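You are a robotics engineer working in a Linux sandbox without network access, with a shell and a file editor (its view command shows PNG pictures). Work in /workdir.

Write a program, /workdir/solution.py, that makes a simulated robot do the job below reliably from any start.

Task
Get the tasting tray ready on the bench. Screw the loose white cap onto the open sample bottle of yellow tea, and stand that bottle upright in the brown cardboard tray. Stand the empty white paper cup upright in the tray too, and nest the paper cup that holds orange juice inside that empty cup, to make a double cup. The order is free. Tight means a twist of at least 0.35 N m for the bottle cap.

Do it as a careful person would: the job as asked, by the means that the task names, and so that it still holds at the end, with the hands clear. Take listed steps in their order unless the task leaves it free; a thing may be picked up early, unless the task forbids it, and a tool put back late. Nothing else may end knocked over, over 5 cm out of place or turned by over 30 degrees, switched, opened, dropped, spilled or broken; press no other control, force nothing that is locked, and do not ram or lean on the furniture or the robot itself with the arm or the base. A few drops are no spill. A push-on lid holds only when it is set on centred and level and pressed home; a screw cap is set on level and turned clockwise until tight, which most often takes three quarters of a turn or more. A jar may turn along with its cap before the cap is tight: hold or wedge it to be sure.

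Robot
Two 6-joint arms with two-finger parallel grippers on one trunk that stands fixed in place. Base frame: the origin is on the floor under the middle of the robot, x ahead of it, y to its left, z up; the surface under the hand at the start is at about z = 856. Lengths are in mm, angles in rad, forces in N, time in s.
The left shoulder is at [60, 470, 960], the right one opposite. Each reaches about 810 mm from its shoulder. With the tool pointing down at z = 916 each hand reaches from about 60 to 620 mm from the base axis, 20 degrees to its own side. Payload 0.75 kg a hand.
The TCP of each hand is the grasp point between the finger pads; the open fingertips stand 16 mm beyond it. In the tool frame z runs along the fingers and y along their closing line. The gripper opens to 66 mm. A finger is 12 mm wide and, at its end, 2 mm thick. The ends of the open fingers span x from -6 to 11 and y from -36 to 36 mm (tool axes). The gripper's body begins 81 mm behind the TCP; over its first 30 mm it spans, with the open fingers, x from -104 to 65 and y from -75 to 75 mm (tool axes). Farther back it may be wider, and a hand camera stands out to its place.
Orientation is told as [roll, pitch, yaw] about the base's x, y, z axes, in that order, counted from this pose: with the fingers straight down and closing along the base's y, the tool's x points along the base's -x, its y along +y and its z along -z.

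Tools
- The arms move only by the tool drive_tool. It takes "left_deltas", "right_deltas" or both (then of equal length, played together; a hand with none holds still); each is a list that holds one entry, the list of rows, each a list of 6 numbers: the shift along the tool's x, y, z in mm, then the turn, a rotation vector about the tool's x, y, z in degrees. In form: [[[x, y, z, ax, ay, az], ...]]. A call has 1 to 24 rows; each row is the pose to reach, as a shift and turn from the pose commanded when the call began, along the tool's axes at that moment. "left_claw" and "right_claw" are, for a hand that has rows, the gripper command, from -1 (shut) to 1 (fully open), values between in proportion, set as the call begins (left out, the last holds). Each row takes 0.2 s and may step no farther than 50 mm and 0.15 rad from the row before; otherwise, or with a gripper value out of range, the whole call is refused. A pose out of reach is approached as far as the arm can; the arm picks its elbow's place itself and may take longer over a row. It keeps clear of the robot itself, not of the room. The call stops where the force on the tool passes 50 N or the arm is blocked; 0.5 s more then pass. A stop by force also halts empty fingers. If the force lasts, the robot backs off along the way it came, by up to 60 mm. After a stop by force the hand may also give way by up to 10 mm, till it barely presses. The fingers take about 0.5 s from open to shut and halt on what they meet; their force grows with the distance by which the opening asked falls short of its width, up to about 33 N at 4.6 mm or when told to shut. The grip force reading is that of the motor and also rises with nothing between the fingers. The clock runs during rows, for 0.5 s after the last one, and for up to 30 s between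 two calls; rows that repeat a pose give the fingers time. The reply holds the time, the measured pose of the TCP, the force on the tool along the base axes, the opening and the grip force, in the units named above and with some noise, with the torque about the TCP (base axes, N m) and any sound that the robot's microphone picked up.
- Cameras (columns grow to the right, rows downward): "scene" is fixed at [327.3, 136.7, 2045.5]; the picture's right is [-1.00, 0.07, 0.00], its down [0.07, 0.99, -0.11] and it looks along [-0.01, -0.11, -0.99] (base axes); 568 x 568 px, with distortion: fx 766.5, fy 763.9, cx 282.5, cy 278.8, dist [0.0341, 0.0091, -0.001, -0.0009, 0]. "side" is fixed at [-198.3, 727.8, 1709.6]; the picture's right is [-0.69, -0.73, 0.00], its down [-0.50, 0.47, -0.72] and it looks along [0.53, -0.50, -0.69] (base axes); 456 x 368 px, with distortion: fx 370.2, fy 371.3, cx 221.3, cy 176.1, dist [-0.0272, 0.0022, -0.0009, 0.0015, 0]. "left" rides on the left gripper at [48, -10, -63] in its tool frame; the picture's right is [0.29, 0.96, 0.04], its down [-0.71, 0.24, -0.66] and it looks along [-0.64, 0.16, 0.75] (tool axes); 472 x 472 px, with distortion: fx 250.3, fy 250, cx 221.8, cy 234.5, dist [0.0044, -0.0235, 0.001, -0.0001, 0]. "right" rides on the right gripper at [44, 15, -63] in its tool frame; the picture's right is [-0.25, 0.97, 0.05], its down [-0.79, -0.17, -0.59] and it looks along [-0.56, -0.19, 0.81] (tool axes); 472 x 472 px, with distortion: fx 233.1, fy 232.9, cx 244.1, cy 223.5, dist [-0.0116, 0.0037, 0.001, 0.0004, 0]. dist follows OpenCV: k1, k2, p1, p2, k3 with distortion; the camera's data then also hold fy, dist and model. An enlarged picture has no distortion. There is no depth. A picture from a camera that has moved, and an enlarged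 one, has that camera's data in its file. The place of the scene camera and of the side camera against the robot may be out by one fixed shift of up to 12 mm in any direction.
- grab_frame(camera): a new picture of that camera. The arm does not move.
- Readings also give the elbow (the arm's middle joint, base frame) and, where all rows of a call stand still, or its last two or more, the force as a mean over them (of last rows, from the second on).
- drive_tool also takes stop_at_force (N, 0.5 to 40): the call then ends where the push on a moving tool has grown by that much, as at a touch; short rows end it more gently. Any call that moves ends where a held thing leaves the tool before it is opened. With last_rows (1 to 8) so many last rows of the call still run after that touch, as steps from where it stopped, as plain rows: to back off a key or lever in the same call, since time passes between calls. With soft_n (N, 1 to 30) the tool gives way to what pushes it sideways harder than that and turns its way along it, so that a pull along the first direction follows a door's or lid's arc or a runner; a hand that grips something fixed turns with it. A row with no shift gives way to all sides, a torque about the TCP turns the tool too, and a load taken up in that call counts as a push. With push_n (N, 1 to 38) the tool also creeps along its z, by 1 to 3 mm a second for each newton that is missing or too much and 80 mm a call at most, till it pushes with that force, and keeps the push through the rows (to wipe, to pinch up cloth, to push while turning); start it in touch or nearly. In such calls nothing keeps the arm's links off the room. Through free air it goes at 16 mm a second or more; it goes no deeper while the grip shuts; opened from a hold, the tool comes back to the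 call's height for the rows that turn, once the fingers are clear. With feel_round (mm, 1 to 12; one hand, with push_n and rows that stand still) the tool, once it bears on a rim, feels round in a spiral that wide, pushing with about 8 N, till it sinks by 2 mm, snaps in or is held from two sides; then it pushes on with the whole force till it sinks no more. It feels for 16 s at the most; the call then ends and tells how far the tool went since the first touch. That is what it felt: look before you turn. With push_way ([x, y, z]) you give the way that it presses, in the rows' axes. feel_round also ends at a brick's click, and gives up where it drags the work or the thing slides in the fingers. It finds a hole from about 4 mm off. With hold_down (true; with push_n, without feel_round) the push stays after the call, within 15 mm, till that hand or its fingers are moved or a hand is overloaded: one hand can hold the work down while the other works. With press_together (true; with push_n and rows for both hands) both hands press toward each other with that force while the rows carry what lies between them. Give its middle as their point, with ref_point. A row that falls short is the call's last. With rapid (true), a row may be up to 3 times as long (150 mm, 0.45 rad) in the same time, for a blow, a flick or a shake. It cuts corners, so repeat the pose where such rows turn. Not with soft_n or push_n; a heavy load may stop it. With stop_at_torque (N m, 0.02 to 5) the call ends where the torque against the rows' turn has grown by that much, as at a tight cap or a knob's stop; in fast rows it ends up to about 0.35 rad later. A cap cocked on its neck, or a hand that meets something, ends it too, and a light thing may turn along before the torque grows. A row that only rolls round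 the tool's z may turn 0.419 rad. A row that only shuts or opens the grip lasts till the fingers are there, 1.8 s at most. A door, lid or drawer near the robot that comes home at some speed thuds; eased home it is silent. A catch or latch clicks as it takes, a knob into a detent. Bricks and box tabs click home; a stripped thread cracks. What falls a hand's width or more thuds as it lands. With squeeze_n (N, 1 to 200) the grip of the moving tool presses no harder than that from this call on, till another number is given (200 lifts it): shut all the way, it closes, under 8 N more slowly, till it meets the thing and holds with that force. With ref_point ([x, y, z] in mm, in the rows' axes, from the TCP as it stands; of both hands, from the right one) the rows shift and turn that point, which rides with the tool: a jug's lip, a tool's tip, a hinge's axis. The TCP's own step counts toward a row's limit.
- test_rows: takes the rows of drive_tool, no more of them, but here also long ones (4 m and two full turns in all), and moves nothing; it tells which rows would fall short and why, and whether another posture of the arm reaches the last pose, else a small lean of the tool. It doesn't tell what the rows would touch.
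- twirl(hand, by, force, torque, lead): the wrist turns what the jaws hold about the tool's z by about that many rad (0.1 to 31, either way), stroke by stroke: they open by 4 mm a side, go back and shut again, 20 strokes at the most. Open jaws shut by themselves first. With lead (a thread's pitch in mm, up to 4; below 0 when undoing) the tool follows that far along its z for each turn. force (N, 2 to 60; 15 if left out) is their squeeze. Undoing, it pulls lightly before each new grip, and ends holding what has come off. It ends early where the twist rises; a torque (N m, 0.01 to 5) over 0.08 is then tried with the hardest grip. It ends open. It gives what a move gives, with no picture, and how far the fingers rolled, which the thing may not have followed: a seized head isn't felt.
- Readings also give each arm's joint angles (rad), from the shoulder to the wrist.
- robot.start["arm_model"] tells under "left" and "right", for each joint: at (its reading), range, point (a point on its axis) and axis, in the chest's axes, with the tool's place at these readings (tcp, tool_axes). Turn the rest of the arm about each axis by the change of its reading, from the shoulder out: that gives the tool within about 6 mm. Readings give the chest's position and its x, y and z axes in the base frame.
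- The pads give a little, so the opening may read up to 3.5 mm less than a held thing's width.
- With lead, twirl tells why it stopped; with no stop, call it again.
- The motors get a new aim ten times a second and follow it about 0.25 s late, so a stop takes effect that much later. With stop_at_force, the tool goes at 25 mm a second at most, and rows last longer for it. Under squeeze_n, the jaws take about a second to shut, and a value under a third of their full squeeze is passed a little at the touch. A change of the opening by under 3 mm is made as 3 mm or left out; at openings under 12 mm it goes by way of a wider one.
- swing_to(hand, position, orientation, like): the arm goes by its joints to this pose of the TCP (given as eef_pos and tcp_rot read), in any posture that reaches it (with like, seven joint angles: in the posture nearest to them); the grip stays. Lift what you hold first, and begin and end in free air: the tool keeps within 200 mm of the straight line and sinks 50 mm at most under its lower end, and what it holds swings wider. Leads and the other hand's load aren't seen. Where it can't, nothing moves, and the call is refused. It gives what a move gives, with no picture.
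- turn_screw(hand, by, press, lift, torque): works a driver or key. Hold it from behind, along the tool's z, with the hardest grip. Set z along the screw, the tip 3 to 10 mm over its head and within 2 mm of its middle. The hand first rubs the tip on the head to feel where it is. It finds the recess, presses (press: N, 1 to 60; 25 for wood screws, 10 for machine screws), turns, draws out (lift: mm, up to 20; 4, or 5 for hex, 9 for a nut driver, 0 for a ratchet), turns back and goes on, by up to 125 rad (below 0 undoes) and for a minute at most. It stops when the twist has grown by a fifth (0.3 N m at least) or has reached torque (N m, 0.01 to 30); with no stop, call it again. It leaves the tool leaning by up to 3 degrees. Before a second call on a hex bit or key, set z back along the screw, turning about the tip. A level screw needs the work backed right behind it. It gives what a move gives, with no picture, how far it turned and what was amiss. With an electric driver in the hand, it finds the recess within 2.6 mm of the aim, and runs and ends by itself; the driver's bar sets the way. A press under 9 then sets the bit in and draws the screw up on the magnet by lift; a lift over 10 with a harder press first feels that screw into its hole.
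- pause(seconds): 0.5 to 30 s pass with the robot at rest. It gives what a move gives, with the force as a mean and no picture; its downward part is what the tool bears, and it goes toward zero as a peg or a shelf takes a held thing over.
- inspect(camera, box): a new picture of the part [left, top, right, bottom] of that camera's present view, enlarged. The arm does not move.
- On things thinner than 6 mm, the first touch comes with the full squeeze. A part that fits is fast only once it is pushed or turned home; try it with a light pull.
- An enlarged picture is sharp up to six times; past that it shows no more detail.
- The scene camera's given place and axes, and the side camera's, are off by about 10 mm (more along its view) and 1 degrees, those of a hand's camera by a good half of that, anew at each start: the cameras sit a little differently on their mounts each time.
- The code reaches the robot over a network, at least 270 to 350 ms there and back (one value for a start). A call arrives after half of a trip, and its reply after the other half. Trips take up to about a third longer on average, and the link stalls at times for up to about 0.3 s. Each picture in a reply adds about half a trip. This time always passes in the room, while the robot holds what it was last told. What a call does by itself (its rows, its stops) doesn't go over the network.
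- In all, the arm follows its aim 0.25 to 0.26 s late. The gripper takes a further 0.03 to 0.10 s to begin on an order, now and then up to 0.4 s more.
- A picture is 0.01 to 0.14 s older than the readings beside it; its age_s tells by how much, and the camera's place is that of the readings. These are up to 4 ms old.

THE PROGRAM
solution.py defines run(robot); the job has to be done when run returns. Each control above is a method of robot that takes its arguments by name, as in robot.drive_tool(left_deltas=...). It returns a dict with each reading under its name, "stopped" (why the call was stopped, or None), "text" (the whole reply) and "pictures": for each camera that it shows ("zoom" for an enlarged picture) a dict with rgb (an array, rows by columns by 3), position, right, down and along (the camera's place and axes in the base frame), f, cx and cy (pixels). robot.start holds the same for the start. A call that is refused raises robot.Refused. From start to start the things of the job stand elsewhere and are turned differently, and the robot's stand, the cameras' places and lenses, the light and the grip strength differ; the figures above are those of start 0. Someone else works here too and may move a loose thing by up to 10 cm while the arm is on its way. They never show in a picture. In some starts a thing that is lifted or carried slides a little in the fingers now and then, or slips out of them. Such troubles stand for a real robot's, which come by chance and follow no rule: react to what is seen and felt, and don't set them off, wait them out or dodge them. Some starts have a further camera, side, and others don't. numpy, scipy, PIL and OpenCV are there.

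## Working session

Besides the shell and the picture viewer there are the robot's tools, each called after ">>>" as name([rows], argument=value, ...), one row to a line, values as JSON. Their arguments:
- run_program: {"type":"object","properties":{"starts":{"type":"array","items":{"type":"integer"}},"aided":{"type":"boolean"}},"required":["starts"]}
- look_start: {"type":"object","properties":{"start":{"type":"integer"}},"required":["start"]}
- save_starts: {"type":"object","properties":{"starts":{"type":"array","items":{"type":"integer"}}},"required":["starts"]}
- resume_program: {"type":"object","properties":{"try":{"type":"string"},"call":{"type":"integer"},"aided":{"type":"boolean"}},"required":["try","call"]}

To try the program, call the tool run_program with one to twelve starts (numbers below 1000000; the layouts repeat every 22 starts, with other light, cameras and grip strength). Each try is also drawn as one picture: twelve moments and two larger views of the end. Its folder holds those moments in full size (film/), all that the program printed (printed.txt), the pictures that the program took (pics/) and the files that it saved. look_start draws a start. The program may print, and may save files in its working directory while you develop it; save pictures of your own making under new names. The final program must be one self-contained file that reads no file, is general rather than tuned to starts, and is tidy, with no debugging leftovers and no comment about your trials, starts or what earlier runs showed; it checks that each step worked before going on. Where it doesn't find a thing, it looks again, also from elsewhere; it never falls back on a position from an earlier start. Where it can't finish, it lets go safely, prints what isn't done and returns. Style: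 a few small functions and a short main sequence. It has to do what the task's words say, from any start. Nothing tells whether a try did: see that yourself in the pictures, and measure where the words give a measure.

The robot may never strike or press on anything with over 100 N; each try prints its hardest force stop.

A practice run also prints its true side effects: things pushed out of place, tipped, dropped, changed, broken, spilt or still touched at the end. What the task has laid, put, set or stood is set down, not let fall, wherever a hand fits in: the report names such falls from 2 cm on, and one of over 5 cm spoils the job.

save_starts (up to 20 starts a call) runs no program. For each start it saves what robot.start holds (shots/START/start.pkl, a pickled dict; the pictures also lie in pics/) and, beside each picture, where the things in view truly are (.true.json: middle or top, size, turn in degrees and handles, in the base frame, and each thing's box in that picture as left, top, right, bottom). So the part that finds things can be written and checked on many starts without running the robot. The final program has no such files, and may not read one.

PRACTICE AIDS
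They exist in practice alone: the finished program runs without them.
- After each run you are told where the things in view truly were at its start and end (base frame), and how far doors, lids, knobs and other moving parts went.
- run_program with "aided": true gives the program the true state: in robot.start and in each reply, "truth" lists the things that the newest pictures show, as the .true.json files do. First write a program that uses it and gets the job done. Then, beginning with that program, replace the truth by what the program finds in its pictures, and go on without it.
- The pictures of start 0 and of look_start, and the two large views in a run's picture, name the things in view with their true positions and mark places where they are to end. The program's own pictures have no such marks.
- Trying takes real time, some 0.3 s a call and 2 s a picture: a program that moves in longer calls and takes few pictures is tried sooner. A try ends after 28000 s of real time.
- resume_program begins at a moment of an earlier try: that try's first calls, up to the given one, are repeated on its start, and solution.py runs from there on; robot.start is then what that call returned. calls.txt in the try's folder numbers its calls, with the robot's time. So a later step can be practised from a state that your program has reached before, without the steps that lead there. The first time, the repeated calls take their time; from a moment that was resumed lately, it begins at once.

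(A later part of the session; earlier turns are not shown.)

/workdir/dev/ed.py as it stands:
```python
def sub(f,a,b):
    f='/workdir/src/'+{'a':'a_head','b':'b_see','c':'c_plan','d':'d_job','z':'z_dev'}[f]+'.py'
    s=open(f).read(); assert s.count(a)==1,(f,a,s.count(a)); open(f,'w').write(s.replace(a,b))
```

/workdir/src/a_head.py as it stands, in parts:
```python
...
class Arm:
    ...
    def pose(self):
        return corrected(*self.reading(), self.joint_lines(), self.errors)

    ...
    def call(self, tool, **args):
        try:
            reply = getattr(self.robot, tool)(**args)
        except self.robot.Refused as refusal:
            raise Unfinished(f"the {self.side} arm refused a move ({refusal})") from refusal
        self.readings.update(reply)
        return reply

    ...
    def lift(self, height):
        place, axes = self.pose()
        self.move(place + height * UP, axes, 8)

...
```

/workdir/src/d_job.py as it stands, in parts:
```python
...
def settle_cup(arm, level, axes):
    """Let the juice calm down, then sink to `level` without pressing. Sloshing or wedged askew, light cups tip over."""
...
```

```bash
cd /workdir && cat src/d_job.py; cat src/z_dev.py; cat dev/b.sh
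```

```text
def measure_bench(bench, arms, views):
    """Calibrate the arms, and find the bench's height, by the cap that lies on it, and its front edge."""
    matches = calibrate(arms, views)
    note("matches", matches); np.save("err.npy", [arm.errors for arm in arms])
    require(matches > 300, "the pictures did not fit together")
    top = best_circle(views, CAP, WORK_MIDDLE + (ROUGH_BENCH + CAP.mark) * UP, WORK_REACH, 2, (-12, -4, 4, 12))[0]
    top, vote = best_circle(views[::2], CAP, top, 8, 0.5, np.arange(-7, 7.1, 0.5))
    note("level vote %.2f" % vote)
    require(vote > CAP.sure, "the cap was not found")
    bench.level = top[2] - CAP.mark
    bench.front = find_front(views, bench.level)


def look_around(bench, arms, outward):
    """Find the tray and the things anew."""
    def spot(thing):
        foot = find(bench, views, thing, WORK_MIDDLE, WORK_REACH, thing.sure)
        if foot is not None:
            bench.feet[thing] = foot
        return foot is not None

    views = survey(arms, outward)
    if bench.front is None:
        measure_bench(bench, arms, views)
    bench.tray = find_tray(views, bench.level)
    bench.feet.clear()
    spot(BOTTLE if spot(CAP) else CAPPED)
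    if not spot(DOUBLE):
        spot(EMPTY), spot(JUICE)
    note(bench.level, np.array(bench.front) * [100, 1], bench.tray[0], bench.tray[2])


def locate(bench, arm, thing):
    """Look again, from close by, where a thing stands."""
    foot = find(bench, [arm.look()], thing, bench.feet[thing], 14, 0.33)
    require(foot is not None, f"the {thing.name} is not where it was expected")
    note("moved", foot - bench.feet[thing])
    bench.feet[thing] = foot
    return foot


def travel(bench, arm, place, axes):
    """Up, across and down, as low as leaves room for the hand and its load. The open bottle rather goes round."""
    (here, now), load = arm.pose(), arm.load
    parts, spin = np.linspace(0, 1, 17)[:, None], Rotation.from_matrix(now.T @ axes).as_rotvec(degrees=True)
    body = HAND @ (now @ turn(parts * spin)).transpose(0, 2, 1)
    if load:
        rim = turn(np.arange(0, 360, 30)[:, None] * UP) @ [load.radius, 0, -load.hold - load.ahead]
        body = np.concatenate([body, np.tile(rim, (len(parts), 1, 1))], 1)
    for level, bow in product(min(here[2], place[2]) + np.arange(0, 220, 5), (0, 0.2, -0.2) if load is BOTTLE else (0,)):
        start, end = (np.r_[point[:2], max(point[2], level)] for point in (here, place))
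        way = start + parts * (end - start) + bow * (1 - np.abs(2 * parts - 1)) * np.cross(end - start, UP)
        if bench.gap(way[:, None] + body - 10 * UP, load) > 14:
            break
    if start[2] > here[2] + 2:
        arm.lift(start[2] - here[2])
    if np.linalg.norm(spin) > 120 and abs(arm["joint angles"][-1]) > 1:
        arm.roll(0, 8 if load else 23)
    if bow:
        arm.move(way[8], now @ turn(spin / 2), 15)
    arm.move(end, axes, 15 if load else 25)
    if end[2] > place[2] + 2:
        arm.nudge(end, axes, (3, 3, 10))
    if load: arm.look()  # dev
    arm.move(place, axes, 10)


def park(bench, arm):
    place = np.array([280, 360 * arm.sign, bench.level + 235])
    if np.linalg.norm(arm.pose()[0] - place) > 50:
        travel(bench, arm, place, arm.facing(place, 0))


def above(thing, foot, axes):
    """Where the hand waits over a thing."""
    return grip_place(thing, foot, axes) + (thing.height - thing.hold + 45) * UP


def pick(bench, arm, thing, axes):
    travel(bench, arm, above(thing, bench.feet[thing], axes), axes)
    arm.approach(grip_place(thing, locate(bench, arm, thing), axes), axes, (38, 22, 8))
    arm.look()  # dev
    arm.grip(thing)
    arm.look()  # dev
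    note("offset", arm.pose()[1].T @ (bench.feet[thing] + thing.hold * UP - arm.pose()[0]))
    arm.load, arm.taken_with = thing, axes
    arm.sag = (grip_place(thing, bench.feet[thing], axes) - arm.pose()[0])[2]
    arm.lift(30)
    arm.check_grip(thing)
    arm.look()  # dev


def settle_cup(arm, level, axes):
    """Let the juice calm down, then sink to `level` without pressing. Sloshing or wedged askew, light cups tip over."""
    for tries_left in (2, 1, 0):
        arm.call("pause", seconds=8)
        for _ in range(6):
            here = arm.pose()[0]
            if here[2] < level + 1.2 or arm.has_landed():
                break
            arm.move(here + 0.65 * (level - here[2]) * UP, axes, 1.5)
        if not (arm.has_landed() and tries_left):
            return
        level = max(level, (level + arm.pose()[0][2]) / 2 + 1)
        arm.lift(16)


def lower(arm, foot, axes, stops=()):
    """Set down what the hand carries, and draw the hand off it."""
    thing = arm.load
    place = grip_place(thing, foot, axes) + (1 - arm.sag) * UP
    if thing in (JUICE, DOUBLE):
        arm.approach(place + 16 * UP, axes, stops, slack=(1.5, 1.5, 5))
        settle_cup(arm, place[2], axes)
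    else:
        arm.approach(place, axes, (20, 6), slack=(1.5, 1.5, 1))
    arm.check_grip(thing)
    arm.look()  # dev
    arm.release()
    arm.move(above(thing, foot, axes) + 10 * UP, axes, 8)


def put(bench, arm, foot, axes):
    thing = arm.load
    travel(bench, arm, grip_place(thing, foot, axes) + 30 * UP, axes)
    lower(arm, foot, axes)
    bench.feet[thing] = foot
    locate(bench, arm, thing)


def carry(bench, arm, thing, goal):
    take, leave = plan_carry(bench, arm, thing, goal, 85 if bench.outside_tray(goal) < 0 else 45)
    pick(bench, arm, thing, take)
    put(bench, arm, goal, leave)


def nest(bench, arm):
    take, leave = plan_carry(bench, arm, JUICE, bench.feet[EMPTY] + NESTED * UP, 75, EMPTY)
    pick(bench, arm, JUICE, take)
    aside = 40 * unit(leave[:, 0] * LEVEL) - 65 * leave[:, 1]  # so that the one cup does not hide the other
    travel(bench, arm, grip_place(JUICE, bench.feet[EMPTY], leave) + 95 * UP + aside, leave)
    foot = locate(bench, arm, EMPTY)
    arm.move(grip_place(JUICE, foot, leave) + 95 * UP, leave, 10)
    lower(arm, foot + NESTED * UP, leave, (46, 32))
    del bench.feet[EMPTY], bench.feet[JUICE]
    bench.feet[DOUBLE] = foot
    locate(bench, arm, DOUBLE)


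def steady(bench, right, bottle):
    """Hold the standing bottle by its body."""
    axes = right.facing(bench.feet[bottle], 45)
    travel(bench, right, bench.feet[bottle] + 215 * UP - 70 * unit(axes[:, 2] * LEVEL), axes)
    place = locate(bench, right, bottle) + STEADY_HEIGHT * UP
    axes = plan_steady(bench, right, bench.feet[bottle])[1]
    start = place - STEADY_RUN * axes[:, 2]
    right.swing(start + 90 * UP - 40 * axes[:, 2], axes)
    right.move(start + 50 * UP, axes, 10)
    right.move(start, axes, 6)
    right.nudge(start, axes, (2, 2, 3))
    right.approach(place, axes, (36, 20, 7), axes[:, 2], (1.5, 1.5, 4))
    right.grip(bottle)


def leave_bottle(bench, right):
    place, axes = right.pose()
    right.move(place + 45 * UP, axes, 8)
    right.move(place + 100 * UP - (STEADY_RUN + 40) * axes[:, 2], axes, 12)
    place = np.array([300, -150, bench.level + 240])
    right.swing(place, right.facing(place, 20))


def find_thread(left, on_rim):
    """Push lightly. While the cap rests on the rim, circle and turn it, backwards first, till it drops or catches."""
    left.drive(STILL * 8, push_n=5)
    part = np.linspace(0, 1, 25)[1:]
    for radius in (3, 4, 3.5, 5, 4.5, 6):
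        x, y, z = (on_rim - left.pose()[0]) @ left.reading()[1]
        left.look()  # dev
        note('sunk', x, y, z)
        if z < -7:
            return True
        circle = 2 * radius * np.sqrt(part * (1 - part)) * np.exp(1j * (8 * part + 2 * radius))
        rows = np.c_[x + circle.real, y + circle.imag, np.zeros((24, 3)), 170 * part * np.sign(left["joint angles"][-1] - 1)]
        if left.drive(rows, push_n=5, stop_at_torque=0.25)["stopped"]:
            return True
    return left.pose()[0][2] < on_rim[2] - 5


def seat_cap(bench, left, wound):
    """Look at the neck from two sides, and lower the cap over it."""
    axes = turn(180 * UP) @ wound
    over = grip_place(CAP, bench.feet[BOTTLE] + (BOTTLE.height + 35) * UP, axes)
    aside = 20 * axes[:, 0]  # so that the cap does not hide the neck
    travel(bench, left, over + aside, wound)
    from_one_side = locate(bench, left, BOTTLE)
    left.roll(WOUND - 180, 13)
    left.move(over - aside, axes, 10)
    bench.feet[BOTTLE] = (from_one_side + locate(bench, left, BOTTLE)) / 2
    on_rim = grip_place(CAP, bench.feet[BOTTLE] + (BOTTLE.height - left.sag) * UP, axes)
    left.approach(on_rim + 3 * UP, axes, (24, 7), slack=(0.7, 0.7, 2.5))
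    left.check_grip(CAP)
    require(find_thread(left, on_rim), "the cap did not go onto the neck")
    del bench.feet[CAP]
    bench.feet[CAPPED], left.load = bench.feet.pop(BOTTLE), None


def regrip_cap(left, place):
    """Let go gently, wind the wrist back and grip again."""
    left.drive(STILL * 2, -1, squeeze_n=4)
    left.release()
    left.roll(WOUND)
    left.nudge(place, left.pose()[1], (1.2, 1.2, 3))
    left.grip(CAP)


def ease_tight(left):
    """Turn on in small steps till the wrist feels the full twist."""
    for _ in range(14):
        left.drive([[0, 0, 0, 0, 0, 2.5]] * 2)
        if left["wrist_torque"][2] > TWIST:
            return True
    return False


def screw_down(left, place):
    """Run the cap down stroke by stroke. A stroke's stop springs back, so the last degrees are eased in."""
    for _ in range(6):
        left.look()  # dev
        stopped = left.roll(-WOUND, 13, push_n=4, stop_at_torque=0.4)["stopped"]
        regrip_cap(left, place)
        if stopped and ease_tight(left):
            left.look()  # dev
            return
    raise Unfinished("the cap did not come tight")


def double_cups(bench, left, right):
    outer = DOUBLE if DOUBLE in bench.feet else EMPTY
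    if not bench.in_tray(outer):
        carry(bench, right, outer, plan_tray(bench, left, right)[0])
    if outer is EMPTY:
        nest(bench, right)


def close_bottle(bench, left, right):
    bottle = CAPPED if CAPPED in bench.feet else BOTTLE
    meeting = plan_meeting(bench, left, right, bottle)
    if bottle is BOTTLE and (np.linalg.norm(meeting - bench.feet[CAP]) < 110 or
                             best_swivel(bench, left, CAP, bench.feet[CAP], 0, 80, BOTTLE)[0] > 1.5):
        carry(bench, left, CAP, plan_aside(bench, left, meeting))
    if np.linalg.norm(meeting - bench.feet[bottle]) > 0:
        carry(bench, left, bottle, meeting)
    if bottle is BOTTLE:
        pick(bench, left, CAP, best_swivel(bench, left, CAP, bench.feet[CAP], 0, 80)[1])
    park(bench, left)
    steady(bench, right, bottle)
    axes = left.facing(meeting, 0, WOUND)
    on_neck = (CAPPED.height - CAP.height) * UP
    if bottle is BOTTLE:
        seat_cap(bench, left, axes)
    else:
        travel(bench, left, above(CAPPED, bench.feet[CAPPED], axes), axes)
        left.approach(grip_place(CAP, locate(bench, left, CAPPED) + on_neck, axes), axes, (22, 8))
        left.grip(CAP)
    screw_down(left, grip_place(CAP, bench.feet[CAPPED] + on_neck, axes))
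    bench.tight = True


def stand_bottle(bench, left, right):
    require(bench.tight, "its cap is not tight")
    carry(bench, left, CAPPED, plan_tray(bench, left, right)[1])


def clear_hands(bench, arms):
    """Let go and draw both hands back. What one still carries goes back to where it was taken."""
    for arm in arms:
        if not (arm.load and arm.holds(arm.load)):
            arm.release()
        if arm.pose()[1][2, 2] > -0.3:  # only the hand round the bottle lies level
            leave_bottle(bench, arm)
        if arm.load in (None, CAP):
            park(bench, arm)
    for arm in arms:
        if arm.load:
            put(bench, arm, bench.feet[arm.load], arm.taken_with)
            park(bench, arm)


WOUND, TWIST = 150, 0.55
STEPS = [("the cups are not doubled in the tray", lambda bench: bench.in_tray(DOUBLE), double_cups),
         ("the cap is not tight on the bottle", lambda bench: bench.tight, close_bottle),
         ("the bottle does not stand in the tray", lambda bench: bench.in_tray(CAPPED), stand_bottle)]


def tried(action, *args):
    try:
        action(*args)
    except Unfinished as trouble:
        print("setback:", trouble); note("TROUBLE", trouble)
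        return False
    return True


def work(bench, arms):
    """Look, and do the steps that are still missing, till a look shows them all done."""
    failed = []
    for attempt in range(9):
        if not tried(look_around, bench, arms, 30 * (attempt // 2 % 3)):
            continue
        to_do = [step for _, done, step in STEPS if not done(bench) and failed.count(step) < 3]
        if not to_do:
            return
        for step in to_do:
            worked = tried(step, bench, *arms)
            if not any(tried(clear_hands, bench, arms) for _ in range(3)):
                return
            if not worked:
                failed.append(step)
                break


def run(robot):
    readings, bench = dict(robot.start), Bench()
    arms = [Arm(robot, side, readings) for side in ("left", "right")]
    work(bench, arms)
    for arm in arms:
        if arm.load:
            place, axes = arm.pose()
            tried(lower, arm, bench.ground(place), axes)
    for missing, done, _ in STEPS:
        if not done(bench):
            print("not done:", missing)


import pickle as _pk, time as _tm
np.set_printoptions(suppress=True, precision=1, linewidth=200)
class _Proxy:
    def __init__(s, r):
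        s._r = r; s.seen = set(); s.start = r.start; s.Refused = r.Refused; s.log = [('start', {}, r.start)]; s.f = open('trace.txt', 'w')
    def __getattr__(s, n):
        def f(**kw):
            rep = getattr(s._r, n)(**kw); s.log.append((n, kw, dict(rep)))
            h = kw.get('hand') or ('left' if 'left_deltas' in kw else 'right' if 'right_deltas' in kw else None)
            a = {k: ((len(v[0]), np.array(v[0][-1])) if k.endswith('deltas') else np.round(v, 2) if isinstance(v, (float, list)) else v) for k, v in kw.items()}
            line = f"{len(s.log) - 1} {rep.get('time', '')} {n} " + ' '.join(f'{k}={v[0]}x{v[1]}' if k.endswith('deltas') else f'{k}={v}' for k, v in a.items()).replace('_deltas=', ' ')
            if h and h + '_force' in rep: line += f" -> {rep[h + '_eef_pos']} F{rep[h + '_force']} Tz{rep[h + '_wrist_torque'][2]} w{rep[h + '_grip_width']} g{rep[h + '_grip_force']}"
            if n not in ('grab_frame', 'inspect'):
                line += ''.join(' !! ' + l for l in rep['text'].split('\n') if not l.startswith(('time', 'left_', 'right_', 'chest', 'left joints', 'right joints')))
                if rep.get('stopped'): line += ' STOP ' + str(rep['stopped'])
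            print(line, file=s.f, flush=True)
            for x in (rep.get('truth') or []) if n == 'grab_frame' else []:
                if x['name'] in ('tea sample bottle', 'paper tasting cup', 'cardboard delivery tray') or (x['name'] == 'bottle cap' and x['centre'][1] < 420 and x['centre'][0] < 560):
                    t = f"   T {x['name'].split()[-1]} {[int(c) for c in x['centre']]} yaw {x.get('yaw')} tilt {x.get('tilt')} foot {x['foot_top_z'][0]}"
                    if t not in s.seen: s.seen.add(t); print(t, file=s.f, flush=True)
            return rep
        return f
def note(*a):
    print('   #', *a, file=_P.f, flush=True)
def _wrap(name):
    g = getattr(Arm, name)
    def f(self, place, *a, **k):
        r = g(self, place, *a, **k); note(name, 'err', self.pose()[0] - place, 'q', self['joint angles'][4:]); return r
    setattr(Arm, name, f)
_wrap('move'); _wrap('nudge')
def _say(name):
    g = globals()[name]
    def f(*a, **k):
        note('==', name, *[x.name for x in a if isinstance(x, Thing)])
        if isinstance(a[0], Bench): _B[len(_P.log) - 1] = dict(a[0].__dict__, feet={t.name: f for t, f in a[0].feet.items()})
        return g(*a, **k)
    globals()[name] = f
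for _n in ('pick', 'lower', 'travel', 'steady', 'seat_cap', 'screw_down', 'leave_bottle', 'clear_hands', 'look_around'): _say(_n)
_run = run; _B = {}
def run(robot):
    global _P
    _P = _Proxy(robot)
    try: _run(_P)
    finally: _pk.dump(_P.log, open('log.pkl', 'wb')); _pk.dump(_B, open('bench.pkl', 'wb'))
cd /workdir; cat src/[a-z]_*.py > solution.py; python -c "exec(open('solution.py').read())"
```

```bash
cd /workdir; ls dev; cat dev/e22.py; cat dev/sum.py; cat dev/h.py; cat dev/ed.py
```

```text
b.sh
base.py
cal1.py
common.py
cups.py
e1.py
e10.py
e11.py
e12.py
e13.py
e14.py
e15.py
e16.py
e17.py
e18.py
e19.py
e2.py
e20.py
e21.py
e22.py
e3.py
e4.py
e5.py
e6.py
e7.py
e8.py
e9.py
ed.py
feet.pkl
fitmodel.py
h.png
h.py
held.pkl
held.py
joint.pkl
m0.png
m12.png
m18.png
m6.png
pl.py
play.npy
play.pkl
rp.py
sfm.py
show.py
sum.py
t1.py
t10.py
t11.py
t12.py
t13.py
t14.py
t15.py
t16.py
t17.py
t18.py
t19.py
t2.py
t20.py
t21.py
t22.py
t23.py
t24.py
t25.py
t26.py
t27.py
t28.py
t29.py
t3.py
t30.py
t31.py
t32.py
t33.py
t34.py
t35.py
t36.py
t37.py
t38.py
t39.py
t4.py
t40.py
t41.py
t42.py
t43.py
t44.py
t45.py
t46.py
t47.py
t48.py
t49.py
t5.py
t50.py
t6.py
t7.py
t8.py
t9.py
toy.py
tr.sh
trays.pkl
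v.png
v1.png
votes.pkl
x.sh
def cups(arm):
    arm.look(); T=arm.robot.log[-1][2]['truth']; return sorted([x for x in T if x['name']=='paper tasting cup'],key=lambda x:np.linalg.norm(np.add(x['centre'],33*UP)-arm.pose()[0]))
def run(robot):
    readings, bench = dict(robot.start), Bench()
    left,arm=arms=[Arm(robot, side, readings) for side in ("left", "right")]
    def first():
        look_around(bench,arms,0)
        if not bench.in_tray(EMPTY): carry(bench, arm, EMPTY, plan_tray(bench, left, arm)[0])
    for _ in range(3):
        if tried(first): break
        clear_hands(bench,arms)
    out=[]
    def S(): return dict(c=cups(arm),pose=arm.pose(),w=float(arm['grip_width']),g=float(arm['grip_force']),n=len(robot.log)-1)
    def cycle(k):
        sq,hold=[(2.5,68),(5.5,68),(2.5,64),(5.5,64)][k%4]
        object.__setattr__(JUICE,'squeeze',sq); object.__setattr__(JUICE,'hold',hold)
        take, leave = plan_carry(bench, arm, JUICE, bench.feet[EMPTY] + NESTED * UP, 75, EMPTY)
        travel(bench, arm, above(JUICE, bench.feet[JUICE], take), take)
        arm.approach(grip_place(JUICE, locate(bench, arm, JUICE), take), take, (38, 22, 8))
        arm.grip(JUICE); o=dict(sq=sq,hold=hold,grip=S(),foot=bench.feet[JUICE]); out.append(o)
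        arm.load, arm.taken_with = JUICE, take
        arm.sag = (grip_place(JUICE, bench.feet[JUICE], take) - arm.pose()[0])[2]
        arm.lift(30)
        aside = 40 * unit(leave[:, 0] * LEVEL) - 65 * leave[:, 1]
        travel(bench, arm, grip_place(JUICE, bench.feet[EMPTY], leave) + 95 * UP + aside, leave)
        foot = locate(bench, arm, EMPTY)
        arm.move(grip_place(JUICE, foot, leave) + 95 * UP, leave, 10)
        place = grip_place(JUICE, foot+NESTED*UP, leave) + (2 - arm.sag) * UP
        arm.approach(place + 16 * UP, leave, (46,32), slack=(1.5, 1.5, 5))
        arm.call('pause',seconds=5); o['mid']=S()
        for _ in range(6):
            here = arm.pose()[0]
            if here[2] < place[2] + 1.2 or arm.has_landed(): break
            arm.move(here + 0.65 * (place[2] - here[2]) * UP, leave, 1.5)
        arm.call('pause',seconds=6); o['end']=e=S(); o['place']=place
        c=e['c']
        if c[0]['tilt']<2 and c[1]['tilt']<2:
            arm.release(); arm.move(above(JUICE, foot+NESTED*UP, leave) + 10 * UP, leave, 8); o['after']=S(); _pk.dump(out,open('cycles.pkl','wb'))
            bench.feet[DOUBLE]=foot; foot=locate(bench,arm,DOUBLE); del bench.feet[DOUBLE]
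            arm.approach(grip_place(JUICE,foot+NESTED*UP,leave),leave,(22,8)); arm.grip(JUICE); arm.load=JUICE; arm.sag=0
        _pk.dump(out,open('cycles.pkl','wb'))
        arm.lift(25); arm.lift(40); put(bench,arm,bench.feet[JUICE],take)
    bad=0
    for k in range(16):
        if not tried(cycle,k):
            bad+=1
            if bad>2 or not (tried(clear_hands,bench,arms) and tried(first)): break
Thing.__hash__=lambda s:hash(s.name)
Arm.has_landed=lambda self: self.load and (self["force"][2] > 16 or 6.6<self["grip_force"]<20)
import sys,glob,re
# sum.py run [starts] : short account of each try
for d in sorted(glob.glob(f'/workdir/runs/{int(sys.argv[1]):03d}_*'),key=lambda s:int(s.split('start')[1])):
    if sys.argv[2:] and d.split('start')[1] not in sys.argv[2:]: continue
    out=[]; n=0; last={}; tz=None
    for l in open(d+'/trace.txt'):
        l=re.sub(r' +',' ',l.rstrip()).replace('[ ','[').replace(' ]',']')
        if l[:1].isdigit():
            n=l.split()[0]
            f=re.search(r' F\[(.*?)\]',l)
            if f:
                F=sum(float(x)**2 for x in f[1].split(','))**.5
                if F>38: out.append(f'F{F:.0f}@{n}')
            if '0. 2.5]' in l: out.append('t'+re.search(r'Tz(\S+)',l)[1])
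            for m in l.split(' STOP ')[0].split(' !! ')[1:]:
                if 'torque grew' in m: out.append('stop'+re.search(r'row (\d+)',m)[1])
                elif 'it sank and bears' in m: pass
                elif 'since the first touch' in m: out.append('felt'+m.split(':')[1])
                else: out.append(f'!!{n}:{m[:110]}')
        elif l.startswith(' # =='):
            w=l[6:]
            if w not in('travel','clear_hands'): out.append(f'|{n} {w}')
        elif l.startswith(' # TROUBLE'): out.append(f'**{n} {l[11:]}**')
        elif l.startswith(' # find') and l.endswith('views 1'):
            v=float(re.search(r'vote (\S+)',l)[1])
            if v<.55: out.append(f'v{v}@{n}')
        elif l.startswith(' T'):
            m=re.match(r' T (\w+) \[(.*)\] yaw (\S+) tilt (\S+)',l)
            if m[1]=='tray':
                if 'tray' in last and last['tray']!=m[2]: out.append(f'TRAY[{m[2]}]{m[3]}@{n}')
                last['tray']=m[2]
            elif float(m[4])>5: out.append(f'{m[1]}^{m[4]}@{n}')
    print(d.split('/')[-1],' '.join(out))
def mv(arm, place, axes, pace=20):
    r = arm.move(place, axes, pace)
    here, now = arm.pose()
    note('err', here - place, Rotation.from_matrix(now @ axes.T).as_rotvec(degrees=True))
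    return r
def tr(robot, cam='scene'):
    t = robot.grab_frame(camera=cam)['truth']
    for x in t:
        if x['name'] in ('tea sample bottle', 'paper tasting cup') or (x['name'] == 'bottle cap' and x['centre'][1] < 420 and x['centre'][0] < 600): note(x['name'], *[f'{k}={v}' for k, v in x.items() if k not in ('box', 'name', 'size')])
    return t
STILL = [[0] * 6]
def begin(robot):
    readings = dict(robot.start)
    left, right = arms = [Arm(robot, s, readings) for s in ("left", "right")]
    views = survey(arms); calibrate(arms, views); np.save('err.npy', [a.errors for a in arms])
    cap, s = best_circle(views[::2], CAP, np.r_[WORK_MIDDLE, ROUGH_BENCH + CAP.height], WORK_REACH, 2, (-8, 0, 8))
    cap, s = best_circle(views[::2], CAP, cap, 8, .5, np.arange(-7, 8)); bench = cap[2] - CAP.height
    ring, s = best_circle(views[::2], BOTTLE, np.r_[WORK_MIDDLE, bench + BOTTLE.height], WORK_REACH, 1.25)
    ring, s = best_circle(views[::2], BOTTLE, ring, 4, .5, np.arange(-3, 4))
    note(cap, ring, bench)
    return left, right, views, cap, ring, bench
def again(robot, run):
    import pickle
    L = pickle.load(open(f'/workdir/runs/{run}/log.pkl', 'rb')); robot.start = {**L[0][2], **robot.start}
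    readings = dict(robot.start); readings.update(robot.pause(seconds=.5))
    arms = [Arm(robot, s, readings) for s in ("left", "right")]
    for a, e in zip(arms, np.load(f'/workdir/runs/{run}/err.npy')): a.errors = e
    np.save('err.npy', [a.errors for a in arms]); robot.log[0] = ('start', {}, robot.start)
    return arms
def bench_at(run, n):
    import pickle
    B = pickle.load(open(f'/workdir/runs/{run}/bench.pkl', 'rb')); d = dict(B[max(k for k in B if k <= n)])
    names = {t.name: t for t in globals().values() if isinstance(t, Thing)}
    bench = Bench(); feet = d.pop('feet'); bench.__dict__.update(d); bench.feet.update({names[k]: v for k, v in feet.items()})
    return bench
def which(robot, pattern):
    import pickle, glob
    for d in sorted(glob.glob(f'/workdir/runs/{pattern}')):
        for line in open(d + '/trace.txt'):
            w = line.split()
            if len(w) > 2 and w[1] == str(robot.start['time']):
                r = pickle.load(open(d + '/log.pkl', 'rb'))[int(w[0])][2]
                if np.allclose(r['left_eef_pos'] + r['right_eef_pos'], list(robot.start['left_eef_pos']) + list(robot.start['right_eef_pos']), atol=3):
                    run = d.split('/')[-1]; return again(robot, run), bench_at(run, int(w[0]) + 1 - 0)
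def sub(f,a,b):
    f='/workdir/src/'+{'a':'a_head','b':'b_see','c':'c_plan','d':'d_job','z':'z_dev'}[f]+'.py'
    s=open(f).read(); assert s.count(a)==1,(f,a,s.count(a)); open(f,'w').write(s.replace(a,b))
```

View /workdir/start0/pics/000_side.png

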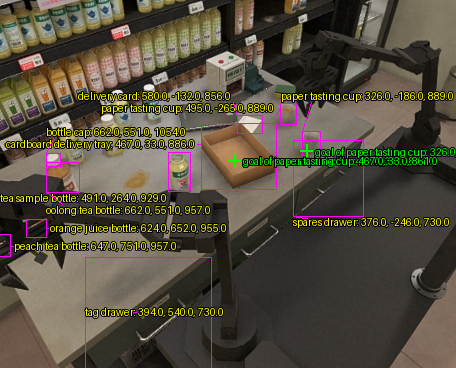

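```bash
cd /workdir/dev && python - <<'E'
from ed import sub
sub('b','hold=68)','hold=64)')
sub('d','''        arm.call("pause", seconds=8)
''','''        arm.call("pause", seconds=5)
''')
sub('d','''and tries_left):
            return
        level = max(level, (level + arm.pose()[0][2]) / 2 + 1)
        arm.lift(16)
''','''and tries_left):
            break
        level = max(level, (level + arm.pose()[0][2]) / 2 + 1)
        arm.lift(16)
    arm.call("pause", seconds=6)
''')
sub('d','settle_cup(arm, place[2], axes)','settle_cup(arm, place[2] + 1, axes)')
sub('c','self.feet[thing]) < -22','self.feet[thing]) < 0')
E
cat show.py; cat rp.py; cat t28.py; python sum.py 41 102 101; ls ../runs/041_start102
```

```text
import sys; sys.path.insert(0,'/workdir/dev')
from common import *
# show.py run start from to [cols size cams]
a=sys.argv; L=pickle.load(open(glob.glob(f'/workdir/runs/{int(a[1]):03d}_start{a[2]}')[0]+'/log.pkl','rb')); ims=[]
for i,(n,k,r) in enumerate(L):
    if int(a[3])<=i<=int(a[4]) and n in('grab_frame','inspect') and (len(a)<8 or k['camera'] in a[7]):
        im=list(r['pictures'].values())[0]['rgb']; im=np.ascontiguousarray(im[::-1,::-1] if k['camera'] in('left','right') else im); cv2.putText(im,f'{i}{k["camera"][0]}',(5,28),0,1,(255,0,0),2); ims.append(im)
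sheet(ims,int(a[5]) if len(a)>5 else 5,size=int(a[6]) if len(a)>6 else 320)
import sys,time; sys.path.insert(0,'/workdir/dev')
from common import *
np.set_printoptions(suppress=True,precision=1,linewidth=200)
def note(*a): pass
for _f in sorted(glob.glob('/workdir/src/[a-y]_*.py')): exec(compile(open(_f).read(),_f,'exec'))
class Fake:
    def __init__(s,L): s.start=L[0][2]
def truth(run):
    st=int(run.rstrip('/').split('start')[1])%22; T={}
    for s in (st,st+22):
        for f in glob.glob(f'/workdir/shots/{s}/pics/*scene.true.json'): T={**things(json.load(open(f))),**T}
    if 'cap' not in T: T['cap']=dict(centre=[269,252,871],foot_top_z=[862,879])
    return T
def replay(run,fresh=False):
    L=pickle.load(open(run+'/log.pkl','rb')); rd=dict(L[0][2]); arms=[Arm(Fake(L),s,rd) for s in('left','right')]; V=[]
    for i,(n,k,r) in enumerate(L):
        if 'left_eef_pos' in r: rd.update(r)
        if n in('grab_frame','inspect') and k['camera'] in('left','right'):
            v=View(arms[k['camera']=='right'],list(r['pictures'].values())[0]); v.n=i; v.rd=dict(rd); v.truth=r.get('truth'); V.append(v)
    n=2*len(SURVEY)
    if fresh or not os.path.exists(run+'/err.npy'):
        t=time.time(); k=calibrate(arms,V[:n]); print(run,'matches',k,'%.1fs'%(time.time()-t)); np.save(run+'/err.npy',[a.errors for a in arms])
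    for a,e in zip(arms,np.load(run+'/err.npy')): a.errors=e
    for v in V: v.correct(v.arm.errors)
    return L,arms,V
def runs(*ns): return [f for n in ns for f in sorted(glob.glob(f'/workdir/runs/{n:03d}_*'),key=lambda s:int(s.split('start')[1]))]
from rp import *
import re
# per pick/lower pair: noted offset (z up), true fall, true xy error
for run in runs(*map(int,sys.argv[1:])):
    L=pickle.load(open(run+'/log.pkl','rb')); n=0; out=[]; th=None; low=False
    for l in open(run+'/trace.txt'):
        if l[:1].isdigit():
            n=int(l.split()[0])
            if low and '_claw=1.0' in l and L[n-1][0]=='grab_frame':
                low=False; side=L[n-1][1]['camera']; P=np.array(L[n][2][side+'_eef_pos']); name={'cap':'bottle cap','cup':'paper tasting cup','tle':'tea sample bottle'}[th[-3:]]
                g=lambda r:max([x for x in r['truth'] if x['name']==name and np.linalg.norm(x['centre'][:2]-P[:2])<30] or [None],key=lambda x:x['centre'][2] if x else 0)
                a=g(L[n-1][2]); b=g([r for m,k,r in L[n:] if m=='grab_frame'][0])
                if a and b: out.append(f"{th[:3]} o{off:+.1f} f{a['centre'][2]-b['centre'][2]:+.0f} t{a['tilt']}"+(f" y{y:.0f}" if (y:=abs((a['yaw']-b['yaw']+180)%360-180))>5 else ''))
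        elif '== pick' in l: th=l.split('pick ')[1].strip()
        elif '== lower' in l: low=True
        elif '# offset' in l:
            side=L[n][1]['camera']; R=Rotation.from_euler('xyz',L[n-1][2][side+'_tcp_rot']).as_matrix()@FINGERS_DOWN
            off=(R@np.array(l.split('[')[1].split(']')[0].split(),float))[2]
    print(run.split('start')[1],' | '.join(out))
041_start101 |0 look_around |33 pick empty cup |53 lower |61 pick juice cup v0.5@80 |81 lower |96 pick bottle !!111:stopped in row 9 (left hand): the held thing left the tool; the commanded pose is now the measured one **111 the left hand was held up (stopped in row 9 (left hand): the held thing left the tool; the commanded pose is now the measured one)** |116 look_around bottle^90@118 TRAY[463, 88, 893]-16.0@118 **149 the bottle was not found** |151 look_around **184 the bottle was not found** |188 look_around **221 its cap is not tight** |227 look_around **260 its cap is not tight** |266 look_around **299 its cap is not tight** |305 look_around
041_start102 |0 look_around |33 pick empty cup |52 lower |59 pick juice cup |77 lower |92 pick bottle |111 lower |118 pick cap |140 steady bottle |152 seat_cap felt [2.1, -1.4, -7.2] cap^20@169 |169 screw_down stop8 t0.29 t0.42 t0.45 t0.56 |194 leave_bottle |199 pick capped bottle !!215:heard: thud !!215:stopped in row 8 (left hand): the held thing left the tool; the commanded pose is now the measured one **215 the left hand was held up (stopped in row 8 (left hand): the held thing left the tool; the commanded pose is now the measured one)** |220 look_around bottle^90@222 cap^90@225 **253 the capped bottle was not found** |255 look_around **288 the capped bottle was not found** |294 look_around
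bench.pkl
calls.txt
err.npy
film
film.png
log.pkl
pics
printed.txt
solution.py
trace.txt
```

```bash
cd /workdir && python dev/show.py 41 102 220 253 6 300; grep -n "T bottle\|T cap" runs/041_start102/trace.txt | tail -8; grep -l "held thing left" runs/*/trace.txt
```

```text
435:   T bottle [356, 127, 938] yaw -80.0 tilt 0 foot 864.0
436:   T cap [356, 127, 1006] yaw 41.0 tilt 0 foot 998.0
457:   T bottle [358, 128, 938] yaw -81.0 tilt 0 foot 864.0
458:   T cap [358, 128, 1006] yaw 40.0 tilt 0 foot 998.0
463:   T bottle [359, 129, 962] yaw -81.0 tilt 1 foot 888.0
464:   T cap [360, 128, 1030] yaw 41.0 tilt 1 foot 1021.0
481:   T bottle [422, 53, 892] yaw -144.0 tilt 90 foot 856.0
485:   T cap [463, -1, 892] yaw 37.0 tilt 90 foot 868.0
runs/021_start24/trace.txt
runs/027_start41/trace.txt
runs/028_start41/trace.txt
runs/033_start49/trace.txt
runs/038_start66/trace.txt
runs/041_start101/trace.txt
runs/041_start102/trace.txt
runs/050_start104/trace.txt
runs/050_start44/trace.txt
runs/050_start87/trace.txt
```

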